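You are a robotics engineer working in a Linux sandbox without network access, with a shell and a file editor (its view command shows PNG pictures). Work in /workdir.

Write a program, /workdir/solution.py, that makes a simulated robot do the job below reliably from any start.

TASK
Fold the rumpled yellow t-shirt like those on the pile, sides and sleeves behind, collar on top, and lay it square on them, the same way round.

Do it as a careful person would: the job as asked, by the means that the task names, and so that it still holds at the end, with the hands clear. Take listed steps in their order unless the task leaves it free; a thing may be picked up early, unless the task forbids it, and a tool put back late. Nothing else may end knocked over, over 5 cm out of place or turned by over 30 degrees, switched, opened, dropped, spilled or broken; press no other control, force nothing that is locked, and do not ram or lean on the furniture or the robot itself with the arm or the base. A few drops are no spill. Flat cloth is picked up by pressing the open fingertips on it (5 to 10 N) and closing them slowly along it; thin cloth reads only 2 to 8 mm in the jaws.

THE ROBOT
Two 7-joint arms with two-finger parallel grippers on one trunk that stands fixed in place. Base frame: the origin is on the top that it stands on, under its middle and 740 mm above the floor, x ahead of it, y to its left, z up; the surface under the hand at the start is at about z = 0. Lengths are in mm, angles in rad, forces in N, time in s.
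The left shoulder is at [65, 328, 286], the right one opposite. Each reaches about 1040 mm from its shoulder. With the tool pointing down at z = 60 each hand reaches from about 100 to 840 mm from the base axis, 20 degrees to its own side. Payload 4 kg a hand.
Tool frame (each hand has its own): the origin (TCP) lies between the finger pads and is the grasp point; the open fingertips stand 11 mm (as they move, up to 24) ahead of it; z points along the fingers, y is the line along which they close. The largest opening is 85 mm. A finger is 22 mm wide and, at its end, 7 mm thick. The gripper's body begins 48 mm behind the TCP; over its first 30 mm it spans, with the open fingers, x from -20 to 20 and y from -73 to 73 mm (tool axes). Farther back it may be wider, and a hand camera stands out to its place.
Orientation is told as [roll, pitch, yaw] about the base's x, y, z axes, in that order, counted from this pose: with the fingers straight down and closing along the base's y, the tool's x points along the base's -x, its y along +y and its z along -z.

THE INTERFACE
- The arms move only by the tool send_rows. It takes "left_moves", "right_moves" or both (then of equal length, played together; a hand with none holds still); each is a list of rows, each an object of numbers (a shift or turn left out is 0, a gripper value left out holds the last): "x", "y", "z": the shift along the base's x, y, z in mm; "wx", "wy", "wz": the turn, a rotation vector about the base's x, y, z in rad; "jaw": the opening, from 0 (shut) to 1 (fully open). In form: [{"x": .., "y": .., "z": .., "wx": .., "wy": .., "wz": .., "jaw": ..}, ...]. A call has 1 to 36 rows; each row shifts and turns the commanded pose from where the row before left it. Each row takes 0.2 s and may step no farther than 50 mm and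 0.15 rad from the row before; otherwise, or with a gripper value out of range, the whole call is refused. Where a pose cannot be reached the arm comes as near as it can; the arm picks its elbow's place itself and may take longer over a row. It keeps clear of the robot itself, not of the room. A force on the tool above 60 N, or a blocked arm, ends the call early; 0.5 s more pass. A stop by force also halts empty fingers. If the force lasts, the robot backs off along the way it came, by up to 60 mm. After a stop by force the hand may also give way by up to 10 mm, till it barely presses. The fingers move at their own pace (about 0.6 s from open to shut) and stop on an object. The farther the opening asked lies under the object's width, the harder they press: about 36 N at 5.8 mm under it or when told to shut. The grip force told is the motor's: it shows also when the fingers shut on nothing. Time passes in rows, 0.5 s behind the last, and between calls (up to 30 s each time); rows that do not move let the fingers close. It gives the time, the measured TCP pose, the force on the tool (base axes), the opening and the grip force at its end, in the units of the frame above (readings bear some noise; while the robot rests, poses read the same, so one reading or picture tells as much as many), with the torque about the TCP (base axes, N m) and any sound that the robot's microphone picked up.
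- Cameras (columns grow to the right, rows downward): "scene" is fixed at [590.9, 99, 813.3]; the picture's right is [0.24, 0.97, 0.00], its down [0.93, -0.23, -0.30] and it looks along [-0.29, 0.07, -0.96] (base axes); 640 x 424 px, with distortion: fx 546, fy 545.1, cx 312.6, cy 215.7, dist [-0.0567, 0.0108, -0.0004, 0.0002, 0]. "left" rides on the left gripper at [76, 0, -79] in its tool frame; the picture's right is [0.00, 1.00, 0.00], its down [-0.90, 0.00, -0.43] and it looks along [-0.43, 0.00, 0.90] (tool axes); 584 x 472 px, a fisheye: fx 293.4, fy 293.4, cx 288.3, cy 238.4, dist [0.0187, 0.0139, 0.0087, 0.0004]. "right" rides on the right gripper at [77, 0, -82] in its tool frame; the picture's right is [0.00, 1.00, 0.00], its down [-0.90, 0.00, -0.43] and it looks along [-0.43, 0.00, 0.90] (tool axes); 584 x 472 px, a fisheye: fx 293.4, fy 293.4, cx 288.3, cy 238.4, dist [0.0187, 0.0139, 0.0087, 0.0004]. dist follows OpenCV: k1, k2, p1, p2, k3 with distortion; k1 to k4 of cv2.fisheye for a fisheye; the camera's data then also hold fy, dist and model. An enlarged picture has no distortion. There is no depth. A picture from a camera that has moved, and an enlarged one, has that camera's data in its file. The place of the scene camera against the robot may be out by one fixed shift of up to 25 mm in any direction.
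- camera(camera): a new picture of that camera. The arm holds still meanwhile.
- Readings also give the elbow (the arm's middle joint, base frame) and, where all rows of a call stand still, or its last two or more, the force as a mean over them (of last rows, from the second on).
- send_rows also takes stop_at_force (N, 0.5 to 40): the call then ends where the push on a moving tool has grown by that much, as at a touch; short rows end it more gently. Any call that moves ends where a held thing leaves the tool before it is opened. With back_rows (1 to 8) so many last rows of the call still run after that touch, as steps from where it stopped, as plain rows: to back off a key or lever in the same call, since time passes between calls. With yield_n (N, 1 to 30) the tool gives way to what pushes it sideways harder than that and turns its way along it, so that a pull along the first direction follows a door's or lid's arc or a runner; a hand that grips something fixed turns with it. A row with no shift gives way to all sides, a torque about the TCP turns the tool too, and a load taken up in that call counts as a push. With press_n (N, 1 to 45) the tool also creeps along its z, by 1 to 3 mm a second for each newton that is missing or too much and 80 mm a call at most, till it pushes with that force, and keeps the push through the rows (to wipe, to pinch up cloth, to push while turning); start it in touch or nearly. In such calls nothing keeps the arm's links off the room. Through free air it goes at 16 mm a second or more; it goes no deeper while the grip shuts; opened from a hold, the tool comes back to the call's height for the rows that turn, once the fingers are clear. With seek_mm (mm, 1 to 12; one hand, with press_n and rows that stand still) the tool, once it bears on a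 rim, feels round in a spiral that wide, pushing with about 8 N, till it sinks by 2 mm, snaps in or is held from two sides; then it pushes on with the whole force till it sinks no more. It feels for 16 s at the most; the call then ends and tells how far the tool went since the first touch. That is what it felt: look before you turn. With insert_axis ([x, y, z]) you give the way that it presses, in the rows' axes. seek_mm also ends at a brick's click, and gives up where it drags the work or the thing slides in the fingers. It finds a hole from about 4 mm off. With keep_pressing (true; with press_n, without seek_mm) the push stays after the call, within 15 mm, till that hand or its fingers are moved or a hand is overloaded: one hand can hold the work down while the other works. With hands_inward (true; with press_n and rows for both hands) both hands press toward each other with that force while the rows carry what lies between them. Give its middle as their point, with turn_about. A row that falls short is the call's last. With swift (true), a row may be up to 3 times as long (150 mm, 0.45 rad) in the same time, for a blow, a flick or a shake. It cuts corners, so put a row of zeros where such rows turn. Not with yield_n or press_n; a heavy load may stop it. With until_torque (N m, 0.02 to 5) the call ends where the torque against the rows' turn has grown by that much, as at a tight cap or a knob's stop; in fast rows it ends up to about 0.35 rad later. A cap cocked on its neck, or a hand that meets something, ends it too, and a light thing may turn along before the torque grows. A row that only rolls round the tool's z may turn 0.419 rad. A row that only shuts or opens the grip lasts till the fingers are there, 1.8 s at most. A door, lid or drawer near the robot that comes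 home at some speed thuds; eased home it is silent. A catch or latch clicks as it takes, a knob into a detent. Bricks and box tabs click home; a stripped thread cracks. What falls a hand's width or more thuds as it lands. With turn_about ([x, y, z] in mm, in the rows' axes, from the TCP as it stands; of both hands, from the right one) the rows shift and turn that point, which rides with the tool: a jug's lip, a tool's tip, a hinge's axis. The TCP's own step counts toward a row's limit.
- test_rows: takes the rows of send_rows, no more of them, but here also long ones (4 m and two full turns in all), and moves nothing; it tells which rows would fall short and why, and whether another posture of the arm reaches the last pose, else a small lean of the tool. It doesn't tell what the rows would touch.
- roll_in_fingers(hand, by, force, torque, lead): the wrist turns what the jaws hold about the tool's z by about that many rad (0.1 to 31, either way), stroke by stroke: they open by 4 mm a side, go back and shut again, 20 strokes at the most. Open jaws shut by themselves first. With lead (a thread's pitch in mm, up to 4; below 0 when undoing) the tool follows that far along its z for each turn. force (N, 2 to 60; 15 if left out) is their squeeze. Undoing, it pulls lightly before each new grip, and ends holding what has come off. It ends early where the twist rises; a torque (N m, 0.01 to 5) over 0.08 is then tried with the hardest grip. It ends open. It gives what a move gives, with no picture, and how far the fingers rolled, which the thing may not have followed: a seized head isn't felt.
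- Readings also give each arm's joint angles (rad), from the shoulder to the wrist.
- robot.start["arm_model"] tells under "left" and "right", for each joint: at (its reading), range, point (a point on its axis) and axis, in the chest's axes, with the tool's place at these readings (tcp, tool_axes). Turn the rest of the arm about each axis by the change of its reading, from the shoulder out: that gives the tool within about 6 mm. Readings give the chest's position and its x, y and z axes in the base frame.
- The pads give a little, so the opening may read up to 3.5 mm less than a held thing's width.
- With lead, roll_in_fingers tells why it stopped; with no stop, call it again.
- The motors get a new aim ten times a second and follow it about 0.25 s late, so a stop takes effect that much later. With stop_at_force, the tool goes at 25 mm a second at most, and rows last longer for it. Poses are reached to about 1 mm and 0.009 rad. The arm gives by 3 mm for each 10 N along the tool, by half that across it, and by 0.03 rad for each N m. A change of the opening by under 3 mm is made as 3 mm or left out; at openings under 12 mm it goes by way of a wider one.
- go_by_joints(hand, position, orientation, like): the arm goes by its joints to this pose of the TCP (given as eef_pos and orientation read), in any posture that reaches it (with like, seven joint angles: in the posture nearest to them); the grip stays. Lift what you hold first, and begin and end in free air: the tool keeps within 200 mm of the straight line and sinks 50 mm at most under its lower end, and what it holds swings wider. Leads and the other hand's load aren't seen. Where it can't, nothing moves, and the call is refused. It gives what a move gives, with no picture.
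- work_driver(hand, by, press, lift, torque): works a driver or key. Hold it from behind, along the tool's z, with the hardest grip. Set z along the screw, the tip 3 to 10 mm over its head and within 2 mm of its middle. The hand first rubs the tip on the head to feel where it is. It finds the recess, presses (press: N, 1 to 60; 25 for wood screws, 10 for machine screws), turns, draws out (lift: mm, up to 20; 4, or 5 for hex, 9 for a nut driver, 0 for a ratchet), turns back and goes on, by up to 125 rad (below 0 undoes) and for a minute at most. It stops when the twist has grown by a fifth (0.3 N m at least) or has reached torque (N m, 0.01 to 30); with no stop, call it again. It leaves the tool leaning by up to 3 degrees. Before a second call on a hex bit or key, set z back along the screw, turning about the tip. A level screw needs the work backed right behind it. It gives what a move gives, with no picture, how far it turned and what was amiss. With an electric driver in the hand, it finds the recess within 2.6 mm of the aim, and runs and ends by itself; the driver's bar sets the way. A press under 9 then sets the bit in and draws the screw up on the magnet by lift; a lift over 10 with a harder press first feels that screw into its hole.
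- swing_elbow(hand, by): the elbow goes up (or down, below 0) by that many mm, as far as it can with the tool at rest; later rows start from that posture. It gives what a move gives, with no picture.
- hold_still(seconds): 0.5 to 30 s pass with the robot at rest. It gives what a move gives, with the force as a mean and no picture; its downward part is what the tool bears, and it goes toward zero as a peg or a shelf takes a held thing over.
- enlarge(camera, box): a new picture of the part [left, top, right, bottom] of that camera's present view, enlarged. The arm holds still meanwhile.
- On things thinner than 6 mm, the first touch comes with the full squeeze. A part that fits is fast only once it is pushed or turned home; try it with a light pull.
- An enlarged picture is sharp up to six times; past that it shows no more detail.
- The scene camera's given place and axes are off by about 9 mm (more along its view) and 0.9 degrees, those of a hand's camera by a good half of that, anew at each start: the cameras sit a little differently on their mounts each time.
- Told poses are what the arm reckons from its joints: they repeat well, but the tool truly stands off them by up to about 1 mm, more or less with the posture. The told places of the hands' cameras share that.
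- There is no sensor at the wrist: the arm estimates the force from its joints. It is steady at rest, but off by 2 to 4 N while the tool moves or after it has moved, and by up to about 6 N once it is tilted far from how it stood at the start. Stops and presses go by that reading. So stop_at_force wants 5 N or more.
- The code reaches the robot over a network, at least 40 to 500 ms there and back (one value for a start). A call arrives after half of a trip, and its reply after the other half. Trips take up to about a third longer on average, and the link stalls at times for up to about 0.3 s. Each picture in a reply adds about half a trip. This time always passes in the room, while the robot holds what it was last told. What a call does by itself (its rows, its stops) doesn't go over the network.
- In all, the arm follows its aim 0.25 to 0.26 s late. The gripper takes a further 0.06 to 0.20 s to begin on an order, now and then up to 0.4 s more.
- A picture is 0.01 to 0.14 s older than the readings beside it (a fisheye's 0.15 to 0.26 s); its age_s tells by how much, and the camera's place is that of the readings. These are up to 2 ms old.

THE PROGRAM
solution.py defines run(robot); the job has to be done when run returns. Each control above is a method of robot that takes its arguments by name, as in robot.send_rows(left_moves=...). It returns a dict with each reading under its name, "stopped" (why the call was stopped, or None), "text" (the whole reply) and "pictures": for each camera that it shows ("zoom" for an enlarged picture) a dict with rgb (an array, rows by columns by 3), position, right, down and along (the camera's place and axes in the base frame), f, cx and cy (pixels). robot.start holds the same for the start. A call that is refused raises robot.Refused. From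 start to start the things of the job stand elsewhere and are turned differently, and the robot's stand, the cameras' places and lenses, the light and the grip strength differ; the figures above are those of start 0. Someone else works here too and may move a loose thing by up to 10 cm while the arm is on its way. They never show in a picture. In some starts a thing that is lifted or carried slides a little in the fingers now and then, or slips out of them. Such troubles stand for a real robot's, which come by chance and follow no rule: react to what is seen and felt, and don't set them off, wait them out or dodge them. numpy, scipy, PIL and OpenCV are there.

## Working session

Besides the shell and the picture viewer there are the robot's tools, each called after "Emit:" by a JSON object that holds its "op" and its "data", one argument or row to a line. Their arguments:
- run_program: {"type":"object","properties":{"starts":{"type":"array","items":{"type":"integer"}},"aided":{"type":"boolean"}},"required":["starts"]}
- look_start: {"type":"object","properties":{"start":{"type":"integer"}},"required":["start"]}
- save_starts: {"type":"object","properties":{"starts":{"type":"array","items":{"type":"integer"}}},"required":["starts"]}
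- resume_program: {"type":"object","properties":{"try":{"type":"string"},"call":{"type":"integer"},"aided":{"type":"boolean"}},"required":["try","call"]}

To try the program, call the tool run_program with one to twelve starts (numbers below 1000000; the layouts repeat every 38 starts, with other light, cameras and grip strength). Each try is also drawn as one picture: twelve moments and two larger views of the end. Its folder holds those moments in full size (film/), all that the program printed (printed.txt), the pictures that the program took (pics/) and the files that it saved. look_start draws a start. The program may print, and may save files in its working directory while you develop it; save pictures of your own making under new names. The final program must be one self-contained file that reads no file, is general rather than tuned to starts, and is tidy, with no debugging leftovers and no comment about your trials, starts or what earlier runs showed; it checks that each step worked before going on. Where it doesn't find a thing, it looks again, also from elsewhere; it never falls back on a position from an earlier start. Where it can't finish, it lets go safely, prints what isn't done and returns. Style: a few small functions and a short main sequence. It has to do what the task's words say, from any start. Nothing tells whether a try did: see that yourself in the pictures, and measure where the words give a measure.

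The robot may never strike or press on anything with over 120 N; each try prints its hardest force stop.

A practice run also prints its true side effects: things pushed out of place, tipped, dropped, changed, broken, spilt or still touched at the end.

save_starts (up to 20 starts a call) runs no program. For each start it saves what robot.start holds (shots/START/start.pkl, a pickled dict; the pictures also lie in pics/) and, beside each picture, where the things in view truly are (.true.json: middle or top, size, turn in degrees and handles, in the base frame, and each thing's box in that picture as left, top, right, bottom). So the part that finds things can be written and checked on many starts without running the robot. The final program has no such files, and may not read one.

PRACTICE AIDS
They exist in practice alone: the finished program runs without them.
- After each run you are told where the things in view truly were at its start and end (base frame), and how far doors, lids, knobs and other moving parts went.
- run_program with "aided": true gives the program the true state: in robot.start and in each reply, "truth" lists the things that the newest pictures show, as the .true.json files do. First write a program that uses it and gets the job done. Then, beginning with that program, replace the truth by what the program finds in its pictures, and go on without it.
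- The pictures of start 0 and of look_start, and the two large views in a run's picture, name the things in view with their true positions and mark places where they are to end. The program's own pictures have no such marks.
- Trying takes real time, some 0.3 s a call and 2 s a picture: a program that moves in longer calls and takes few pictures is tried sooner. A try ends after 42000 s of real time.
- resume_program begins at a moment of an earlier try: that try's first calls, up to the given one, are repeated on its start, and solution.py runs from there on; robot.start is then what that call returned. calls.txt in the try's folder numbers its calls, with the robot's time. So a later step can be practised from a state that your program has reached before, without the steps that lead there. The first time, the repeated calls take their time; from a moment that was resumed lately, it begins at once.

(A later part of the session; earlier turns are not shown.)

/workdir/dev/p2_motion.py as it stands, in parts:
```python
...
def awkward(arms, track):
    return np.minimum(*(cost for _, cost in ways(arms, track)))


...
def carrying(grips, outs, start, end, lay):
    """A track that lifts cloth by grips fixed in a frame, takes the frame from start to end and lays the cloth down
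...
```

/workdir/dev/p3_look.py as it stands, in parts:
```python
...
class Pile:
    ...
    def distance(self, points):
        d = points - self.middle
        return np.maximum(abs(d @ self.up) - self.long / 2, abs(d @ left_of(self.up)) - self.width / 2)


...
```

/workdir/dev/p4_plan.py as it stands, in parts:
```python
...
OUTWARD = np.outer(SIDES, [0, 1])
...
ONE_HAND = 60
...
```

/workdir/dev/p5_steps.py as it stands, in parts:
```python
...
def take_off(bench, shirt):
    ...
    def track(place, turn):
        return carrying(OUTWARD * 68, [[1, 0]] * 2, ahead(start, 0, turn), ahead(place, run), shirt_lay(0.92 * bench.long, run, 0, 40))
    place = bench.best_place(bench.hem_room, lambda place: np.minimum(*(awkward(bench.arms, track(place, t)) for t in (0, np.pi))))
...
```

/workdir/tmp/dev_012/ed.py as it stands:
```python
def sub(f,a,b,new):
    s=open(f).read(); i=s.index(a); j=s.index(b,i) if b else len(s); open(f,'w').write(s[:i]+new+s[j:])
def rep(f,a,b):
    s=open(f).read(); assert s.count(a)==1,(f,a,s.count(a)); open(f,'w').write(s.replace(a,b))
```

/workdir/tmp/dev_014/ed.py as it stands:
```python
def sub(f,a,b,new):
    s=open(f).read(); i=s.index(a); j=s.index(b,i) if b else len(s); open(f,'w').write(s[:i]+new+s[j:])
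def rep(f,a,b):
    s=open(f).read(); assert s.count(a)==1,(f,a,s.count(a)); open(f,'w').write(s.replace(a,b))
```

```bash
cd /workdir/dev; cat p3_look.py p4_plan.py; cat mk.py; cat ../tmp/mock.py
```

```text
# ---------------------------------------------------------------- looking

LOOK_HEIGHT = 450
SURVEY = np.array([[400.0, 0], [700, 0], [480, 330], [480, -330]])


def look(arms, spot):
    """A picture from each hand, with both pointing at the table beside a spot."""
    spot = np.maximum(spot * max(1, 400 / length(spot)), [250, -330])
    forward = unit(sum(unit(spot - arm.foot) for arm in arms.arm.values()))
    tilt = np.arange(0, 0.9, 0.02)
    views = {}
    for hand, side in zip(HANDS, (130, -130)):
        target = spot + side * left_of(forward)
        out = unit(target - arms.arm[hand].foot)
        aims = pose(target - LOOK_HEIGHT * np.sin(tilt)[:, None] * out, LOOK_HEIGHT * np.cos(tilt),
                    np.pi + heading(forward), tilt[:, None] * out, 1)
        views[hand] = aims[np.argmin(arms.arm[hand].shortfall(aims))]
    arms.straighten()
    arms.travel(views)
    return [arms.picture(h) for h in HANDS]


def patch(pics, kind, heights):
    """Where some picture shows that kind of thing at all of the heights, and none shows another kind."""
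    maps = np.array([[from_above(p, p['labels'], z) for z in np.atleast_1d(heights)] for p in pics])
    wholes = np.array([[blob(m == kind) for m in views] for views in maps])
    return blob(wholes.all(1).any(0) & ~np.any((maps >= WOOD) & ~wholes, (0, 1)))


def find(arms, kind, spot, z):
    """Pictures from above the shirt or the pile and its patch; it is sought at the spot, then all over the table."""
    for spot in [spot, *SURVEY]:
        for _ in range(3):
            pics = look(arms, spot)
            mask = patch(pics, kind, z)
            if area(mask) < 4000:
                break
            if length(GRID[mask].mean(0) - spot) < 70:
                return pics, mask
            spot = GRID[mask].mean(0)
    raise Trouble('the shirt is not to be seen' if kind == YELLOW else 'the pile is not to be seen')


def calibrate(arms, hand, spot):
    """Find how the hand's camera sits off its told place: it looks down from one point, turned both ways."""
    foot = arms.arm[hand].foot
    eye = foot + unit(spot - foot) * np.clip(length(spot - foot), 330, 470)
    row, column = ((eye - ORIGIN) / CELL).astype(int)
    seen, turns = [], []
    for yaw in heading(eye - foot) + np.pi + np.array([-1.5, 1.5]):
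        arms.travel({hand: pose(eye + 76 * toward(yaw), 396, yaw, jaw=1)})
        pic = arms.picture(hand)
        view = np.log(from_above(pic, pic['rgb'], 0, cv2.INTER_LINEAR)[row - 80:row + 80, column - 80:column + 80] + 10.0)
        seen.append((view - cv2.GaussianBlur(view, (0, 0), 8)).astype('f4'))
        turns.append(arms.turn(hand).as_matrix()[:2, :2])
    match = cv2.matchTemplate(seen[0], seen[1][20:-20, 20:-20], cv2.TM_CCOEFF_NORMED)
    shift = CELL * (np.array(np.unravel_index(match.argmax(), match.shape)) - 20)
    log('calib', hand, np.linalg.solve(turns[0] - turns[1], shift), float(match.max()))  #D
    if match.max() > 0.4:
        arms.camera_error[hand][:2] += np.linalg.solve(turns[0] - turns[1], shift)


def table_room(pics, posts):
    """A map of how far each point lies inside the table's edge."""
    maps = np.array([from_above(p, p['labels'], 0) for p in pics])
    top = np.sum(maps >= WOOD, 0) > np.sum(maps == OTHER, 0)
    top = blob(cv2.morphologyEx(top.astype('u1'), cv2.MORPH_OPEN, np.ones((15, 15), 'u1')))
    cells = np.vstack([np.argwhere(top), (posts - [60, 0] - ORIGIN) / CELL])
    top = cv2.fillConvexPoly(np.zeros(SHAPE, 'u1'), cv2.convexHull(cells[:, ::-1].astype('i4')), 1)
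    return CELL * (ndimage.distance_transform_edt(top) - ndimage.distance_transform_edt(1 - top))


class Pile:
    """The top shirt of the pile: its middle, size and height, and the direction in which its collar lies."""

    def __init__(self, pics):
        tops = []
        for pic in pics:
            hue, cloth = hsv_of(pic)[0], pic['labels'] == PILE
            tops.append((cloth & (abs(hue - np.median(hue[cloth])) < 35) if cloth.any() else cloth).astype('u1'))
        heights = np.arange(20.0, 110, 4)
        pairs = [[from_above(p, t, z) > 0 for p, t in zip(pics, tops)] for z in heights]
        best = np.argmax([(a & b).sum() / max((a | b).sum(), 1) for a, b in pairs])
        points = GRID[blob(pairs[best][0] & pairs[best][1])]
        if len(points) * CELL ** 2 < 15000:
            raise Trouble('the pile is not clearly to be seen')
        middle, size, angle = cv2.minAreaRect(points.astype('f4'))
        axis = toward(np.radians(angle) + np.pi / 2 * (size[1] > size[0]))
        self.middle, self.width, self.long = np.array(middle), min(size) + 3 * CELL, max(size) + 4 * CELL
        along = (points - self.middle) @ axis
        self.up = axis * np.sign(np.sum(along < along.min() + 20) - np.sum(along > along.max() - 20))
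        self.top = heights[best] + 8
        log('pile', self.middle, self.width, self.long, self.top, np.degrees(heading(self.up)))  #D

    def distance(self, points):
        d = points - self.middle
        return np.maximum(abs(d @ self.up) - self.long / 2, abs(d @ left_of(self.up)) - self.width / 2)


class Shirt:
    """The shirt as last seen, in a frame at the middle of its hem: x toward the collar, y across."""

    def __init__(self, arms):
        self.arms, self.place = arms, np.zeros(3)
        self.see(SURVEY[0])

    def see(self, spot=None, z=4):
        self.pics, self.mask = find(self.arms, YELLOW, self.middle if spot is None else spot, z)
        self.middle, self.outline = GRID[self.mask].mean(0), outline(self.mask)
        name = __import__('inspect').stack()[1].function.strip('_'); show(name, self.pics[0], self.mask, z=np.mean(z)); truth(name, {'truth': [t for t in self.arms.seen.get('truth', []) if 'yellow' in t['name']]})  #D

    @property
    def rim(self):
        return turned(self.outline - self.place[:2], -self.place[2])

    def point(self, local):
        return self.place[:2] + turned(np.asarray(local, float), self.place[2])

    def edges(self, level):
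        """The right and the left edge at that distance from the hem."""
        cut = self.rim[abs(self.rim[:, 0] - level) < 4, 1]
        return np.array([cut.min(), cut.max()]) if len(cut) else np.zeros(2)

    def ends(self, across):
        """How far along the cloth begins and ends at that distance from its middle line."""
        cut = self.rim[abs(self.rim[:, 1] - across) < 8, 0]
        return np.array([cut.min(), cut.max()]) if len(cut) else np.zeros(2)

    def find_hem(self, least, room, depth=140):
        """Set the frame at the squarest end that is that wide and on the table; tells how well it fills a rectangle."""
        points, best = GRID[self.mask], 0
        for up in toward(np.radians(np.arange(0, 360, 1.5))):
            along, across = self.outline @ up, self.outline @ left_of(up)
            end = across[along < along.min() + depth]
            origin = up * along.min() + left_of(up) * (end.min() + end.max()) / 2
            fill = np.sum(points @ up < along.min() + depth) * CELL ** 2 / (depth * np.ptp(end))
            if np.ptp(end) > least and room(origin) > 10 and fill > best:
                best, self.place = fill, np.r_[origin, heading(up)]
        log('hem', best, self.place * [1, 1, 57.3], self.edges(100), self.rim[:, 0].max())  #D
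        return best

    def align(self, levels, middles):
        """Set the frame's x on a line through the given middles, and its origin on the hem."""
        slope, offset = np.polyfit(levels, middles, 1)
        self.place = np.r_[self.point([0, offset]), self.place[2] + np.arctan(slope)]
        self.place = ahead(self.place, self.rim[abs(self.rim[:, 1]) < 60, 0].min())

    def shows_print(self, z=4):
        """Whether the dark print on the chest, which marks the front, is to be seen."""
        local = turned(GRID - self.place[:2], -self.place[2])
        inside = ndimage.binary_erosion(ndimage.binary_closing(self.mask, iterations=12), iterations=2)
        inside &= (abs(local[..., 1]) < 70) & (abs(local[..., 0] - 270) < 90)
        pic = max(self.pics, key=lambda p: np.sum(from_above(p, p['labels'], z)[inside] == YELLOW))
        green = from_above(pic, pic['rgb'][..., 1].astype('f4'), z, cv2.INTER_LINEAR)
        dark = inside & (from_above(pic, pic['labels'], z) != YELLOW) & (green < 0.8 * np.median(green[self.mask]))
        log('print', float(area(dark)))  #D
        return area(dark) > 120


# ---------------------------------------------------------------- where to work

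SIDES = np.array([-1.0, 1.0])
OUTWARD = np.outer(SIDES, [0, 1])
BITE = 36
NIP = 14
TAB = 42
ONE_HAND = 60


class Bench:
    """The table, the pile, and the site at which the shirt is best spread out and folded."""

    def __init__(self, arms, room, pile):
        self.arms, self.room_map, self.pile = arms, room, pile
        arms.pile = pile
        self.half, self.long = 0.85 * pile.width, 1.92 * pile.long
        self.site = self.best_place(self.flat_room, self.folding_cost)

    def room(self, points):
        cells = np.clip(((points - ORIGIN) / CELL).astype(int), 0, np.array(SHAPE) - 1)
        return self.room_map[cells[..., 0], cells[..., 1]]

    def floor(self, points):
        """The height of what cloth lies on at these points."""
        return np.where(self.pile.distance(points) < 10, self.pile.top + 6, 0)

    def crowding(self, place, shape, edge_give, pile_give):
        """How badly a shape, given by its left half in shirt sizes, lies over the table's edge or on other things."""
        half = np.array(shape) * [self.long, self.half]
        points = turned(np.vstack([half, half * [1, -1]]), place[..., 2:]) + place[..., None, :2]
        things = np.vstack([self.arms.posts, self.pile.middle])
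        box = np.array([half[:, 0].max() / 2, self.half])
        gaps = np.minimum((abs(turned(things - place[..., None, :2], -place[..., 2:]) - box * [1, 0]) - box).max(-1),
                          length(points[..., None, :] - things).min(-2))
        return (excess(25 - self.room(points), np.tile(edge_give, 2)).sum(-1)
                + excess(60 - self.pile.distance(points), np.tile(pile_give, 2)).max(-1) + excess(80 - gaps.min(-1), 15))

    def flat_room(self, place):
        shape = [[0, 0], [0, 1], [0.2, 1], [0.4, 1], [0.6, 1], [0.72, 1.4], [0.88, 1], [1, 0.35]]
        return self.crowding(place, shape, [30, 15, 40, 40, 25, 50, 70, 110], [8, 8, 12, 15, 15, 25, 15, 15])

    def hem_room(self, place):
        shape = [[0, 0], [0, 1.2], [0.2, 1.1], [0.35, 1], [0.45, 1.4], [0.6, 1.4], [0.6, 0.6], [0.6, 0]]
        return self.crowding(place, shape, [30, 12, 40, 50, 110, 130, 50, 14], [15] * 8)

    def best_place(self, room, cost):
        """Search for the place of the hem and the collar's direction with the least crowding and cost."""
        chance = np.random.default_rng(0)
        places = chance.uniform([80, -500, -np.pi], [850, 500, np.pi], (30000, 3))
        to_shoulders = [length(places[:, :2] - arm.foot) for arm in self.arms.arm.values()]
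        places = places[np.argsort(room(places) + excess(np.max(to_shoulders, 0) - 720, 50), kind='stable')[:1000]]
        for spread in (50, 25, 12, 6):
            places = places[np.argsort(room(places) + cost(places))[:12]]
            places = np.vstack([places, chance.normal(np.repeat(places, 20, 0), [spread, spread, spread / 250])])
        total = room(places) + cost(places)
        log('place', places[np.argmin(total)] * [1, 1, 57.3], 'room', float(room(places)[np.argmin(total)]), 'total', float(total.min()))  #D
        return places[np.argmin(total)]

    def open_track(self, start, width, place):
        """The track that lays the shirt, held by its sleeves in the frame start, with its hem at a place."""
        run = CFG.get('run', 0.5) * self.long
        return carrying(OUTWARD * width / 2, OUTWARD, start, ahead(place, run), shirt_lay(0.7 * self.long, run, 0, 65))[..., 1:, :, :]

    def hem_track(self, start, place, width=None):
        """The track that takes the hem's corners, with the frame start between them, and lays the shirt at a place."""
        grips = OUTWARD * (self.half - 0.7 * NIP if width is None else width / 2)
        return carrying(grips, OUTWARD + [1, 0], ahead(start, 0, np.pi), ahead(place, NIP, np.pi),
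                        shirt_lay(self.long - 6, self.long - 6, CFG.get('tilt', 0.2)))

    def packet_track(self, start, size, hands, face_up):
        """The track that takes the packet by its fold, with the frame start on it, and lays it face up on the pile."""
        grips = OUTWARD * (size[1] / 2 - 20) if hands == 2 else np.zeros((1, 2))
        tab = CFG.get('tab', TAB)
        end = ahead(np.r_[self.pile.middle, heading(-self.pile.up)], size[0] / 2 - tab + CFG.get('shift', 21))
        return carrying(grips, grips * 0 + [-1, 0], ahead(start, CFG.get('depth', 14), np.pi * face_up), end, packet_lay(size[0] - tab, self.pile.top))

    def packet_tracks(self, start, size, face_up=False):
        """The tracks that take the packet to the pile in both hands and in one, and their costs."""
        two, one = (self.packet_track(start, size, hands, face_up) for hands in (2, 1))
        return (two, one), np.array([awkward(self.arms, two), awkward(self.arms, one) + ONE_HAND])

    def folding_cost(self, place, parts=False):
        """How awkward all steps from laying the shirt out to stacking it are at a place."""
        line = self.pile.width / 2
        steps = [self.hem_track(place, place)[..., :3:-1, :, :]]
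        for side in SIDES:
            grips = np.array([[30, self.half - BITE], [0.66 * self.long, 1.05 * self.half]]) * [1, side]
            steps.append(placed(folding(grips, grips * [1, -1] + [0, 2 * line * side], grips * 0 + [0, 1], 10, 4), place))
        grips = OUTWARD * (line - 20) + [BITE, 0]
        steps.append(placed(folding(grips, grips + [0.76 * self.long, 0], grips * 0 + [1, 0], 18, 4), place))
        carries = self.packet_tracks(ahead(place, self.long - self.pile.long), np.array([self.pile.long, 2 * line]))[1]
        costs = [awkward(self.arms, step) for step in steps] + [carries.min(0)]
        if parts: return costs + list(carries)  #D
        return sum(costs)

    def best_spreading(self, cost):
        """The best place at which to lay the shirt down with its hem free, given what laying it there costs."""
        return self.best_place(self.hem_room, lambda place: cost(place) + self.regrip_cost(place))

    def regrip_cost(self, place):
        """How awkward it is to take the shirt on to the site from a place, if its hem lands a little to either side."""
        places = [ahead(ahead(ahead(place, -20, np.pi / 2), side), 0, -np.pi / 2) for side in (-30, 30)]
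        return sum(awkward(self.arms, self.hem_track(start, self.site)[..., :5, :, :]) for start in places) / 2
import sys,pickle
# mk.py "{start: cfg, ...}"  -> solution.py with a debug lookup of settings by start
cfg=eval(sys.argv[1]) if len(sys.argv)>1 else {}
keys={}
for s,c in cfg.items():
    d=pickle.load(open(f'/workdir/shots/{s}/start.pkl','rb'))
    keys[round(float(d['pictures']['scene']['position'][0]*7+d['pictures']['scene']['position'][1]))]=c
assert len(keys)==len(cfg)
src=''.join(open('/workdir/dev/'+f).read() for f in ('p1_vision.py','p0_debug.py','p2_motion.py','p3_look.py','p4_plan.py','p5_steps.py'))
src+=f"\n\ndef configure(robot):\n    p=robot.start['pictures']['scene']['position']\n    CFG.update({keys}.get(round(float(p[0]*7+p[1])),{{}})); log('cfg', CFG)\n"
open('/workdir/solution.py','w').write(src)
# ideal robot + scripted shirt outlines, to catch errors in the steps
import sys,pickle,numpy as np,cv2,os
sys.path.insert(0,'/workdir/tmp'); os.chdir('/workdir/tmp')
src=''.join(open('/workdir/dev/'+f).read() for f in ('p1_vision.py','p0_debug.py','p2_motion.py','p3_look.py','p4_plan.py','p5_steps.py'))
exec(src)
def log(*a):
    if not str(a[0]).startswith('  '): print(*[np.round(x,2).tolist() if isinstance(x,(np.ndarray,float)) else x for x in a])
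def show(*a,**k): pass
show_bench=end_pictures=show
def variant(r): return 0
import plan
class Robot:
    class Refused(Exception): pass
    def __init__(s,n):
        s.start=pickle.load(open(f'/workdir/shots/{n}/start.pkl','rb')); s.r=dict(s.start); s.r['stopped']=None; s.r['text']=''; s.n=0
    def go_by_joints(s,hand,position,orientation,like): s.r=dict(s.r); s.r[hand+'_eef_pos']=position; s.r[hand+'_orientation']=orientation; return s.r
    def send_rows(s,**k):
        s.r=dict(s.r); s.r['stopped']=None
        for h in HANDS:
            rows=k.get(h+'_moves',[])
            if 'stop_at_force' in k: rows=rows[:len(rows)//2]; s.r['stopped']='force'
            for w in rows:
                assert np.linalg.norm([w['x'],w['y'],w['z']])<=50 and np.linalg.norm([w['wx'],w['wy'],w['wz']])<=.15 and 0<=w['jaw']<=1,w
                s.r[h+'_eef_pos']=(np.array(s.r[h+'_eef_pos'])+[w['x'],w['y'],w['z']]).tolist()
                s.r[h+'_orientation']=(Rotation.from_rotvec([w['wx'],w['wy'],w['wz']])*Rotation.from_euler('xyz',s.r[h+'_orientation'])).as_euler('xyz').tolist()
                s.r[h+'_gripper_width']=max(3,85*w['jaw']); s.n+=1
        return s.r
    def camera(s,camera): return {'pictures':s.start['pictures']}
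def poly(P): return cv2.fillPoly(np.zeros(SHAPE,'u1'),[((P-ORIGIN)/CELL)[:,::-1].astype('i4')],1)>0
H=np.array([[0,158],[262,158],[270,205],[330,195],[385,160],[428,60],[412,0.]]); FULL=np.vstack([H,(H*[1,-1])[::-1]])
n=int(sys.argv[1]); key=[k for k,v in plan.lay.items() if v==n][0]; room,pl=plan.world(*key); d=plan.L[n]
state={'P':None}
def find(arms,kind,spot,z):
    look(arms,np.array(spot,float)); return [None],poly(state['P'])&(room>0)
_Pile=Pile
def Pile(p):
    q=_Pile.__new__(_Pile); q.__dict__.update(pl.__dict__); return q
def calibrate(*a): pass
def patch(p,kind,z): return pl.distance(GRID)<0 if kind==PILE else poly(state['P'])
def table_room(*a): return room
_up=[True]*int(os.environ.get('UP',0)); Shirt.shows_print=lambda s,z=4: bool(_up and _up.pop())
t=d['tips']; e=left_of(unit(t[1]-t[0]))*70; state['P']=np.array([t[0],t.mean(0)+e,t[1],t.mean(0)-e])
_see=Shirt.see; last={}
_ot,_ht=Bench.open_track,Bench.hem_track
def see(s,spot=None,z=4):
    import inspect; fr=inspect.stack()[1]; f=fr.function; v=fr.frame.f_locals
    W=lambda P,p:turned(P,p[2])+p[:2]
    if f=='open_out': state['P']=W(np.minimum(FULL,[275,999]),v['place'])
    if f=='take_off': state['P']=W(np.minimum(FULL,[275,999]),v['place'])
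    if f=='lay_out': state['L']=FULL.copy(); state['pl']=v['bench'].site
    if f=='fold_side': state['L'][:,1]=v['side']*np.minimum(v['side']*state['L'][:,1],92)
    if f=='fold_half': state['L'][:,0]=np.maximum(state['L'][:,0],206)
    if f=='inspect': state['pl']=np.r_[pl.middle-pl.up*317,heading(pl.up)]
    if f in('lay_out','fold_side','fold_half','inspect'): state['P']=W(state['L'],state['pl'])
    s.arms.seen={}; _see(s,spot,z)
Shirt.see=see
CFG.update(eval(os.environ.get('CFG','{}'))); r=Robot(n); run(r); print('rows',r.n)
```

```bash
cd /workdir/dev; python3 - <<'E'
from ed import *
rep('p5_steps.py',"carrying(OUTWARD * 68, [[1, 0]] * 2,","carrying(OUTWARD * 68, OUTWARD * 0 + [1, 0],")
rep('p4_plan.py',"self.pile.distance(points) < 10, self.pile.top + 6","self.pile.distance(points) < 25, self.pile.top + 6")
E
cd ../tmp; time CFG="dict(redo=1,relay=30)" python3 mock.py 1 2>&1 | cut -c1-220 | tail -70
```

```text
cfg {'redo': 1, 'relay': 30}
place [209.46, 10.96, -20.38] room 0.0 total 7.24
costs [1.56, 0.12, 0.13, 1.91, 3.52, 3.52, 60.21]
hem 0 [0.0, 0.0, 0.0] [0.0, 0.0] 557.99
tips [[530.1, -149.63], [460.01, 5.63]] [[0.41, -0.91], [-0.44, 0.9]] right left None 0
place [321.38, 123.84, -82.86] room 0.0 total 5.35
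hem 0.99 [320.0, 124.77, -82.51] [-158.63, 158.56] 278.65
hemcost 1.45
track lay_out 1.45 left: [470.94, 129.92, 5.0, 2.47, 0.0, -0.0, 0.0] -> [274.59, 146.08, 8.0, 3.57, 0.1, 0.01, 0.0] right: [174.34, 94.73, 5.0, 4.05, 0.0, -0.0, 0.0] -> [170.58, -133.9, 8.0, 5.14, 0.14, -0.16, 0.0]
hem 1.0 [207.66, 11.23, -21.0] [-157.9, 158.09] 428.65
neck [426.56, 0.99]
flat [208.64, 9.94, -20.41] [-158.12, 157.88] [0.01, 413.67] 426.67
side -1.0 [[28.78, -124.63], [323.33, -162.9]] [[28.78, -52.37], [323.33, -26.1]]
track fold 0.25 left: [192.16, -116.9, 5.0, 2.79, -0.0, 0.0, 0.0] -> [217.35, -49.17, 10.0, 2.79, -0.14, -0.37, 0.0] right: [454.89, -255.45, 5.0, 2.96, -0.0, 0.0, 0.0] -> [502.58, -127.24, 20.0, 2.96, -0.14, -0.37, 0.0]
edges [[-92.0, 158.0], [-92.0, 158.0], [-92.0, 158.0], [-93.0, 158.0], [-92.0, 204.0], [-93.0, 196.0], [-92.0, 166.0]] [0.15, 414.22] -92.73 203.75
side 1.0 [[28.41, 125.24], [324.1, 162.95]] [[28.41, 51.76], [324.1, 26.05]]
track fold 0.02 left: [278.32, 117.63, 5.0, 2.79, 0.0, 0.0, 0.0] -> [252.71, 48.77, 10.0, 2.79, 0.14, 0.37, 0.0] right: [568.62, 49.92, 5.0, 2.61, 0.0, 0.0, 0.0] -> [520.9, -78.39, 20.0, 2.61, 0.14, 0.37, 0.0]
edges [[-92.0, 92.0], [-92.0, 92.0], [-92.0, 91.0], [-93.0, 91.0], [-92.0, 92.0], [-93.0, 93.0], [-92.0, 93.0]] [0.13, 414.55] -92.73 92.91
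half [207.58, 9.83, -20.35] [[36.01, -70.5], [36.28, 70.5]] [[342.66, -70.5], [342.66, 70.5]] 0.0
track fold 1.88 right: [216.82, -68.79, 5.0, 1.62, -0.0, 0.0, 0.0] -> [504.34, -175.42, 26.0, 1.62, -0.38, 0.14, 0.0] left: [266.11, 63.31, 5.0, 4.36, -0.0, 0.0, 0.0] -> [553.37, -43.22, 26.0, 4.36, -0.3, 0.08, 0.0]
packet [-0.1, -92.54] [220.41, 93.05] [[-0.0, 219.0], [-0.0, 208.0], [0.0, 219.0]]
carry [3.51, 60.21] 0.0 220.36 184.66
track stack 3.51 right: [389.7, -134.61, 5.0, 1.22, 0.0, 0.0, 0.0] -> [629.18, 257.67, 66.0, 1.57, -0.04, 0.57, 0.0] left: [440.08, 1.0, 5.0, 4.36, 0.0, 0.0, 0.0] -> [629.18, 402.33, 66.0, 4.71, -0.4, 0.03, 0.0]
end [-92.0, 92.0] [-110.0, 111.23] loose 0.0
TROUBLE the shirt on the pile is not neat
hem 0 [540.0, 330.0, 180.01] [-71.63, 70.95] 111.23
place [441.08, -8.54, -12.11] room 0.01 total 201.42
track take_off 201.41 right: [473.4, 262.0, 5.0, 1.57, 0.01, 0.02, 0.0] -> [635.19, -119.73, 8.0, 1.36, 0.0, 0.0, 0.0] left: [473.4, 398.0, 5.0, 4.71, 0.0, 0.0, 0.0] -> [663.72, 13.24, 8.0, 4.5, 0.0, 0.0, 0.0]
hem 1.0 [438.58, -9.59, -12.0] [-157.71, 157.87] 277.18
hemcost 0.55
track lay_out 0.55 left: [483.5, 133.73, 5.0, 3.71, 0.0, -0.0, 0.0] -> [274.58, 146.04, 8.0, 3.57, 0.1, 0.01, 0.0] right: [418.04, -157.61, 5.0, 5.28, 0.0, -0.0, 0.0] -> [170.6, -133.87, 8.0, 5.14, 0.14, -0.16, 0.0]
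hem 1.0 [207.66, 11.23, -21.0] [-157.9, 158.09] 428.65
neck [426.56, 0.99]
flat [208.64, 9.94, -20.41] [-158.12, 157.88] [0.01, 413.67] 426.67
side -1.0 [[28.78, -124.63], [323.33, -162.9]] [[28.78, -52.37], [323.33, -26.1]]
track fold 0.25 left: [192.16, -116.9, 5.0, 2.79, -0.0, 0.0, 0.0] -> [217.35, -49.17, 10.0, 2.79, -0.14, -0.37, 0.0] right: [454.89, -255.45, 5.0, 2.96, -0.0, 0.0, 0.0] -> [502.58, -127.24, 20.0, 2.96, -0.14, -0.37, 0.0]
edges [[-92.0, 158.0], [-92.0, 158.0], [-92.0, 158.0], [-93.0, 158.0], [-92.0, 204.0], [-93.0, 196.0], [-92.0, 166.0]] [0.15, 414.22] -92.73 203.75
side 1.0 [[28.41, 125.24], [324.1, 162.95]] [[28.41, 51.76], [324.1, 26.05]]
track fold 0.02 left: [278.32, 117.63, 5.0, 2.79, 0.0, 0.0, 0.0] -> [252.71, 48.77, 10.0, 2.79, 0.14, 0.37, 0.0] right: [568.62, 49.92, 5.0, 2.61, 0.0, 0.0, 0.0] -> [520.9, -78.39, 20.0, 2.61, 0.14, 0.37, 0.0]
edges [[-92.0, 92.0], [-92.0, 92.0], [-92.0, 91.0], [-93.0, 91.0], [-92.0, 92.0], [-93.0, 93.0], [-92.0, 93.0]] [0.13, 414.55] -92.73 92.91
half [207.58, 9.83, -20.35] [[36.01, -70.5], [36.28, 70.5]] [[342.66, -70.5], [342.66, 70.5]] 0.0
track fold 1.88 right: [216.82, -68.79, 5.0, 1.62, -0.0, 0.0, 0.0] -> [504.34, -175.42, 26.0, 1.62, -0.38, 0.14, 0.0] left: [266.11, 63.31, 5.0, 4.36, -0.0, 0.0, 0.0] -> [553.37, -43.22, 26.0, 4.36, -0.3, 0.08, 0.0]
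packet [-0.1, -92.54] [220.41, 93.05] [[-0.0, 219.0], [-0.0, 208.0], [0.0, 219.0]]
carry [3.51, 60.21] 0.0 220.36 184.66
track stack 3.51 right: [389.7, -134.61, 5.0, 1.22, 0.0, 0.0, 0.0] -> [629.18, 257.67, 66.0, 1.57, -0.04, 0.57, 0.0] left: [440.08, 1.0, 5.0, 4.36, 0.0, 0.0, 0.0] -> [629.18, 402.33, 66.0, 4.71, -0.4, 0.03, 0.0]
end [-92.0, 92.0] [-110.0, 111.23] loose 0.0
carry [208.23, 160.21] 0.0 222 184.0
track stack 100.21 left: [636.0, 330.0, 5.0, 4.71, 0.0, 0.0, 0.0] -> [630.0, 330.0, 66.0, 4.71, -0.4, 0.0, 0.0]
end [-92.0, 92.0] [-110.0, 111.23] loose 0.0
rows 3054
real	0m7.866s
user	0m7.480s
sys	0m0.267s
```

```bash
cd /workdir/dev; python3 - <<'E'
from ed import *
rep('p4_plan.py',"""        return (two, one), np.array([awkward(self.arms, two), awkward(self.arms, one) + ONE_HAND])""",
"""        costs = [awkward(self.arms, track[..., int(face_up):, :, :]) for track in (two, one)]
        return (two, one), np.array([costs[0], costs[1] + ONE_HAND])""")
E
cd ../tmp; CFG="dict(relay=30)" python3 mock.py 1 2>&1 | cut -c1-220 | tail -6; for n in 0 2 13 24 18; do python3 mock.py $n 2>&1 | grep -E "CRASH|Error|costs|carry|rows|TROUBLE" | cut -c1-200; done
```

```text
track stack 3.51 right: [389.7, -134.61, 5.0, 1.22, 0.0, 0.0, 0.0] -> [629.18, 257.67, 66.0, 1.57, -0.04, 0.57, 0.0] left: [440.08, 1.0, 5.0, 4.36, 0.0, 0.0, 0.0] -> [629.18, 402.33, 66.0, 4.71, -0.4, 0.03, 0.0]
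end [-92.0, 92.0] [-110.0, 111.23] loose 0.0
carry [12.77, 60.21] 0.0 222 184.0
track stack 208.23 right: [636.0, 258.0, 5.0, 1.17, 0.23, 0.23, 0.0] -> [630.0, 258.0, 66.0, 1.17, -0.04, 0.57, 0.0] left: [636.0, 402.0, 5.0, 4.71, 0.0, 0.0, 0.0] -> [630.0, 402.0, 66.0, 4.71, -0.4, 0.03, 0.0]
end [-92.0, 92.0] [-110.0, 111.23] loose 0.0
rows 1830
costs [1.55, 0.15, 0.14, 1.87, 4.0, 4.0, 60.01]
carry [4.0, 60.01] 0.01 221.89 184.4
rows 1680
costs [5.8, 0.02, 0.03, 4.22, 4.09, 4.09, 60.09]
TROUBLE the shirt did not fold to the size of the pile
TROUBLE the shirt did not fold to the size of the pile
rows 2386
costs [1.14, 0.18, 0.18, 3.82, 13.01, 13.01, 60.71]
carry [12.96, 60.71] -0.0 221.92 184.84
rows 1546
costs [1.55, 0.14, 0.16, 1.87, 61.92, 116.03, 61.92]
carry [115.0, 61.92] -0.0 221.01 184.11
rows 1532
costs [13.38, 0.02, 0.02, 4.1, 5.99, 5.99, 60.04]
TROUBLE the shirt did not fold to the size of the pile
TROUBLE the shirt did not fold to the size of the pile
rows 2484
```

```bash
cd /workdir/dev; python3 mk.py "{7: dict(relay=30), 17: dict(stroke=(50,2),land=20), 9: dict(stroke=(60,14),land=32), 1: dict(), 8: dict(), 0: dict(), 28: dict(), 3: dict(), 11: dict(), 2: dict(rounds=1), 13: dict(rounds=1), 20: dict(rounds=1)}"; python3 -c "import ast;ast.parse(open('/workdir/solution.py').read())"
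```

```text
(no output)
```

Emit:
{"op": "run_program", "data": {
  "starts": [1,7,9,17,8,0,28,3,11,2,13,20],
  "aided": true
}}

```text
start 1: the program ran to its end; ended at 307 s after 119 calls; force stops 0; side effects: none; picture: runs/015_start1/film.png
truly, at the start (base frame, mm): yellow t-shirt middle [508.0, -63.0, 32.0], its own corners (two of the hem, then the upper outer ends) [[428.0, -61.0, 1.0], [501.0, -59.0, 1.0], [550.0, -165.0, 1.0], [459.0, 18.0, 1.0]], the middle of its top edge [590.0, -92.0, 5.0], 21% lying open; folded green t-shirt middle [537.0, 327.0, 31.0], turned 91.0 degrees; folded blue t-shirt middle [526.0, 334.0, 10.0], turned 89.0 degrees
truly, at the end (base frame, mm): yellow t-shirt middle [554.0, 330.0, 56.0], its own corners (two of the hem, then the upper outer ends) [[470.0, 270.0, 47.0], [478.0, 369.0, 50.0], [538.0, 382.0, 58.0], [546.0, 302.0, 49.0]], the middle of its top edge [431.0, 330.0, 43.0], 29% lying open; folded green t-shirt middle [537.0, 327.0, 31.0], turned 91.0 degrees; folded blue t-shirt middle [526.0, 334.0, 10.0], turned 89.0 degrees

start 7: the program ran to its end; ended at 349 s after 133 calls; force stops 0; side effects: none; picture: runs/015_start7/film.png
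truly, at the start (base frame, mm): yellow t-shirt middle [540.0, -66.0, 32.0], its own corners (two of the hem, then the upper outer ends) [[463.0, -88.0, 1.0], [533.0, -64.0, 1.0], [609.0, -152.0, 1.0], [470.0, -3.0, 1.0]], the middle of its top edge [627.0, -70.0, 5.0], 21% lying open; folded green t-shirt middle [537.0, 326.0, 31.0], turned 91.0 degrees; folded blue t-shirt middle [526.0, 334.0, 10.0], turned 89.0 degrees
truly, at the end (base frame, mm): yellow t-shirt middle [543.0, 321.0, 54.0], its own corners (two of the hem, then the upper outer ends) [[464.0, 277.0, 51.0], [470.0, 366.0, 52.0], [486.0, 380.0, 55.0], [501.0, 303.0, 50.0]], the middle of its top edge [424.0, 318.0, 43.0], 31% lying open; folded green t-shirt middle [537.0, 326.0, 31.0], turned 91.0 degrees; folded blue t-shirt middle [526.0, 334.0, 10.0], turned 89.0 degrees

start 9: the program ran to its end; ended at 329 s after 119 calls; force stops 0; side effects: none; picture: runs/015_start9/film.png
truly, at the start (base frame, mm): yellow t-shirt middle [413.0, 35.0, 32.0], its own corners (two of the hem, then the upper outer ends) [[336.0, 19.0, 1.0], [406.0, 38.0, 1.0], [478.0, -54.0, 1.0], [347.0, 103.0, 1.0]], the middle of its top edge [500.0, 26.0, 5.0], 21% lying open; folded green t-shirt middle [487.0, 377.0, 31.0], turned 91.0 degrees; folded blue t-shirt middle [476.0, 384.0, 10.0], turned 89.0 degrees
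truly, at the end (base frame, mm): yellow t-shirt middle [494.0, 376.0, 55.0], its own corners (two of the hem, then the upper outer ends) [[420.0, 332.0, 46.0], [432.0, 434.0, 53.0], [470.0, 422.0, 55.0], [477.0, 330.0, 51.0]], the middle of its top edge [367.0, 375.0, 34.0], 30% lying open; folded green t-shirt middle [487.0, 377.0, 31.0], turned 91.0 degrees; folded blue t-shirt middle [476.0, 384.0, 10.0], turned 89.0 degrees

start 17: the program ran to its end; ended at 291 s after 119 calls; force stops 0; side effects: none; picture: runs/015_start17/film.png
truly, at the start (base frame, mm): yellow t-shirt middle [461.0, -48.0, 32.0], its own corners (two of the hem, then the upper outer ends) [[387.0, -20.0, 1.0], [457.0, -42.0, 1.0], [466.0, -158.0, 1.0], [443.0, 45.0, 1.0]], the middle of its top edge [529.0, -103.0, 5.0], 21% lying open; folded green t-shirt middle [487.0, 377.0, 31.0], turned 91.0 degrees; folded blue t-shirt middle [476.0, 384.0, 10.0], turned 89.0 degrees
truly, at the end (base frame, mm): yellow t-shirt middle [499.0, 383.0, 56.0], its own corners (two of the hem, then the upper outer ends) [[436.0, 328.0, 47.0], [432.0, 443.0, 45.0], [444.0, 479.0, 51.0], [488.0, 349.0, 55.0]], the middle of its top edge [369.0, 376.0, 41.0], 31% lying open; folded green t-shirt middle [487.0, 377.0, 31.0], turned 91.0 degrees; folded blue t-shirt middle [476.0, 384.0, 10.0], turned 89.0 degrees

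start 8: the program ran to its end; ended at 293 s after 119 calls; force stops 0; side effects: none; picture: runs/015_start8/film.png
truly, at the start (base frame, mm): yellow t-shirt middle [415.0, -3.0, 32.0], its own corners (two of the hem, then the upper outer ends) [[336.0, -8.0, 1.0], [408.0, 1.0, 1.0], [465.0, -101.0, 1.0], [359.0, 74.0, 1.0]], the middle of its top edge [499.0, -25.0, 5.0], 20% lying open; folded green t-shirt middle [387.0, 377.0, 31.0], turned 91.0 degrees; folded blue t-shirt middle [376.0, 384.0, 10.0], turned 89.0 degrees
truly, at the end (base frame, mm): yellow t-shirt middle [399.0, 375.0, 55.0], its own corners (two of the hem, then the upper outer ends) [[324.0, 338.0, 53.0], [334.0, 421.0, 53.0], [367.0, 389.0, 56.0], [393.0, 368.0, 47.0]], the middle of its top edge [275.0, 354.0, 43.0], 30% lying open; folded green t-shirt middle [387.0, 377.0, 31.0], turned 91.0 degrees; folded blue t-shirt middle [376.0, 384.0, 10.0], turned 89.0 degrees

start 0: the program ran to its end; ended at 337 s after 133 calls; force stops 0; side effects: none; picture: runs/015_start0/film.png
truly, at the start (base frame, mm): yellow t-shirt middle [493.0, 134.0, 32.0], its own corners (two of the hem, then the upper outer ends) [[433.0, 82.0, 1.0], [486.0, 133.0, 1.0], [592.0, 85.0, 1.0], [403.0, 162.0, 1.0]], the middle of its top edge [574.0, 166.0, 5.0], 21% lying open; folded green t-shirt middle [290.0, 399.0, 31.0], turned 136.0 degrees; folded blue t-shirt middle [277.0, 396.0, 10.0], turned 134.0 degrees
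truly, at the end (base frame, mm): yellow t-shirt middle [308.0, 417.0, 55.0], its own corners (two of the hem, then the upper outer ends) [[308.0, 328.0, 51.0], [223.0, 403.0, 46.0], [279.0, 401.0, 57.0], [327.0, 389.0, 61.0]], the middle of its top edge [232.0, 315.0, 43.0], 31% lying open; folded green t-shirt middle [290.0, 399.0, 31.0], turned 136.0 degrees; folded blue t-shirt middle [277.0, 396.0, 10.0], turned 134.0 degrees

start 28: the program ran to its end; ended at 446 s after 165 calls; force stops 0; side effects: none; picture: runs/015_start28/film.png
truly, at the start (base frame, mm): yellow t-shirt middle [451.0, 190.0, 32.0], its own corners (two of the hem, then the upper outer ends) [[426.0, 115.0, 1.0], [445.0, 185.0, 1.0], [561.0, 200.0, 1.0], [359.0, 167.0, 1.0]], the middle of its top edge [502.0, 260.0, 5.0], 21% lying open; folded green t-shirt middle [255.0, 434.0, 31.0], turned 136.0 degrees; folded blue t-shirt middle [242.0, 432.0, 10.0], turned 134.0 degrees
truly, at the end (base frame, mm): yellow t-shirt middle [272.0, 453.0, 56.0], its own corners (two of the hem, then the upper outer ends) [[280.0, 372.0, 60.0], [188.0, 445.0, 60.0], [230.0, 451.0, 47.0], [294.0, 417.0, 67.0]], the middle of its top edge [200.0, 351.0, 43.0], 30% lying open; folded green t-shirt middle [255.0, 434.0, 31.0], turned 136.0 degrees; folded blue t-shirt middle [242.0, 432.0, 10.0], turned 134.0 degrees

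start 3: the program ran to its end; ended at 347 s after 119 calls; force stops 0; side effects: none; picture: runs/015_start3/film.png
truly, at the start (base frame, mm): yellow t-shirt middle [535.0, -74.0, 32.0], its own corners (two of the hem, then the upper outer ends) [[487.0, -11.0, 1.0], [534.0, -67.0, 1.0], [480.0, -170.0, 1.0], [568.0, 14.0, 1.0]], the middle of its top edge [563.0, -157.0, 5.0], 21% lying open
truly, at the end (base frame, mm): yellow t-shirt middle [772.0, 198.0, 54.0], its own corners (two of the hem, then the upper outer ends) [[669.0, 216.0, 47.0], [763.0, 287.0, 46.0], [787.0, 303.0, 45.0], [760.0, 202.0, 54.0]], the middle of its top edge [685.0, 283.0, 43.0], 30% lying open

start 11: the program ran to its end; ended at 327 s after 123 calls; force stops 0; side effects: none; picture: runs/015_start11/film.png
truly, at the start (base frame, mm): yellow t-shirt middle [329.0, 83.0, 32.0], its own corners (two of the hem, then the upper outer ends) [[250.0, 86.0, 1.0], [323.0, 87.0, 1.0], [368.0, -20.0, 1.0], [282.0, 165.0, 1.0]], the middle of its top edge [410.0, 52.0, 5.0], 20% lying open; folded green t-shirt middle [287.0, 377.0, 31.0], turned 91.0 degrees; folded blue t-shirt middle [276.0, 384.0, 10.0], turned 89.0 degrees
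truly, at the end (base frame, mm): yellow t-shirt middle [300.0, 377.0, 54.0], its own corners (two of the hem, then the upper outer ends) [[280.0, 328.0, 47.0], [284.0, 406.0, 53.0], [224.0, 371.0, 42.0], [243.0, 396.0, 54.0]], the middle of its top edge [166.0, 386.0, 25.0], 33% lying open; folded green t-shirt middle [287.0, 377.0, 31.0], turned 91.0 degrees; folded blue t-shirt middle [276.0, 384.0, 10.0], turned 89.0 degrees

start 2: the program ran to its end; ended at 297 s after 122 calls; force stops 0; side effects: none; picture: runs/015_start2/film.png
truly, at the start (base frame, mm): yellow t-shirt middle [310.0, 95.0, 32.0], its own corners (two of the hem, then the upper outer ends) [[237.0, 127.0, 1.0], [305.0, 101.0, 1.0], [308.0, -16.0, 1.0], [296.0, 188.0, 1.0]], the middle of its top edge [374.0, 36.0, 5.0], 21% lying open; folded green t-shirt middle [540.0, 276.0, 31.0], turned 46.0 degrees; folded blue t-shirt middle [538.0, 289.0, 10.0], turned 44.0 degrees
truly, at the end (base frame, mm): yellow t-shirt middle [548.0, 260.0, 55.0], its own corners (two of the hem, then the upper outer ends) [[445.0, 248.0, 43.0], [551.0, 346.0, 48.0], [504.0, 269.0, 50.0], [510.0, 293.0, 63.0]], the middle of its top edge [459.0, 343.0, 43.0], 31% lying open; folded green t-shirt middle [540.0, 276.0, 31.0], turned 46.0 degrees; folded blue t-shirt middle [538.0, 289.0, 10.0], turned 44.0 degrees

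start 13: the program ran to its end; ended at 286 s after 113 calls; force stops 0; side effects: none; picture: runs/015_start13/film.png
truly, at the start (base frame, mm): yellow t-shirt middle [541.0, -187.0, 32.0], its own corners (two of the hem, then the upper outer ends) [[511.0, -113.0, 1.0], [542.0, -179.0, 1.0], [463.0, -265.0, 1.0], [596.0, -110.0, 1.0]], the middle of its top edge [546.0, -273.0, 5.0], 21% lying open
truly, at the end (base frame, mm): yellow t-shirt middle [882.0, -210.0, 54.0], its own corners (two of the hem, then the upper outer ends) [[757.0, -131.0, 21.0], [990.0, -126.0, 23.0], [976.0, -151.0, 57.0], [863.0, -208.0, 51.0]], the middle of its top edge [858.0, -103.0, 43.0], 30% lying open
Not done: the shirt on the pile is not neat

start 20: the program ran to its end; ended at 304 s after 122 calls; force stops 0; side effects: none; picture: runs/015_start20/film.png
truly, at the start (base frame, mm): yellow t-shirt middle [300.0, -59.0, 32.0], its own corners (two of the hem, then the upper outer ends) [[234.0, -15.0, 1.0], [297.0, -52.0, 1.0], [280.0, -167.0, 1.0], [302.0, 36.0, 1.0]], the middle of its top edge [354.0, -127.0, 5.0], 21% lying open; folded green t-shirt middle [540.0, 205.0, 31.0], turned 46.0 degrees; folded blue t-shirt middle [538.0, 218.0, 10.0], turned 44.0 degrees
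truly, at the end (base frame, mm): yellow t-shirt middle [545.0, 189.0, 54.0], its own corners (two of the hem, then the upper outer ends) [[456.0, 152.0, 44.0], [566.0, 260.0, 49.0], [509.0, 277.0, 43.0], [487.0, 231.0, 47.0]], the middle of its top edge [449.0, 283.0, 48.0], 32% lying open; folded green t-shirt middle [540.0, 205.0, 31.0], turned 46.0 degrees; folded blue t-shirt middle [538.0, 218.0, 10.0], turned 44.0 degrees
```

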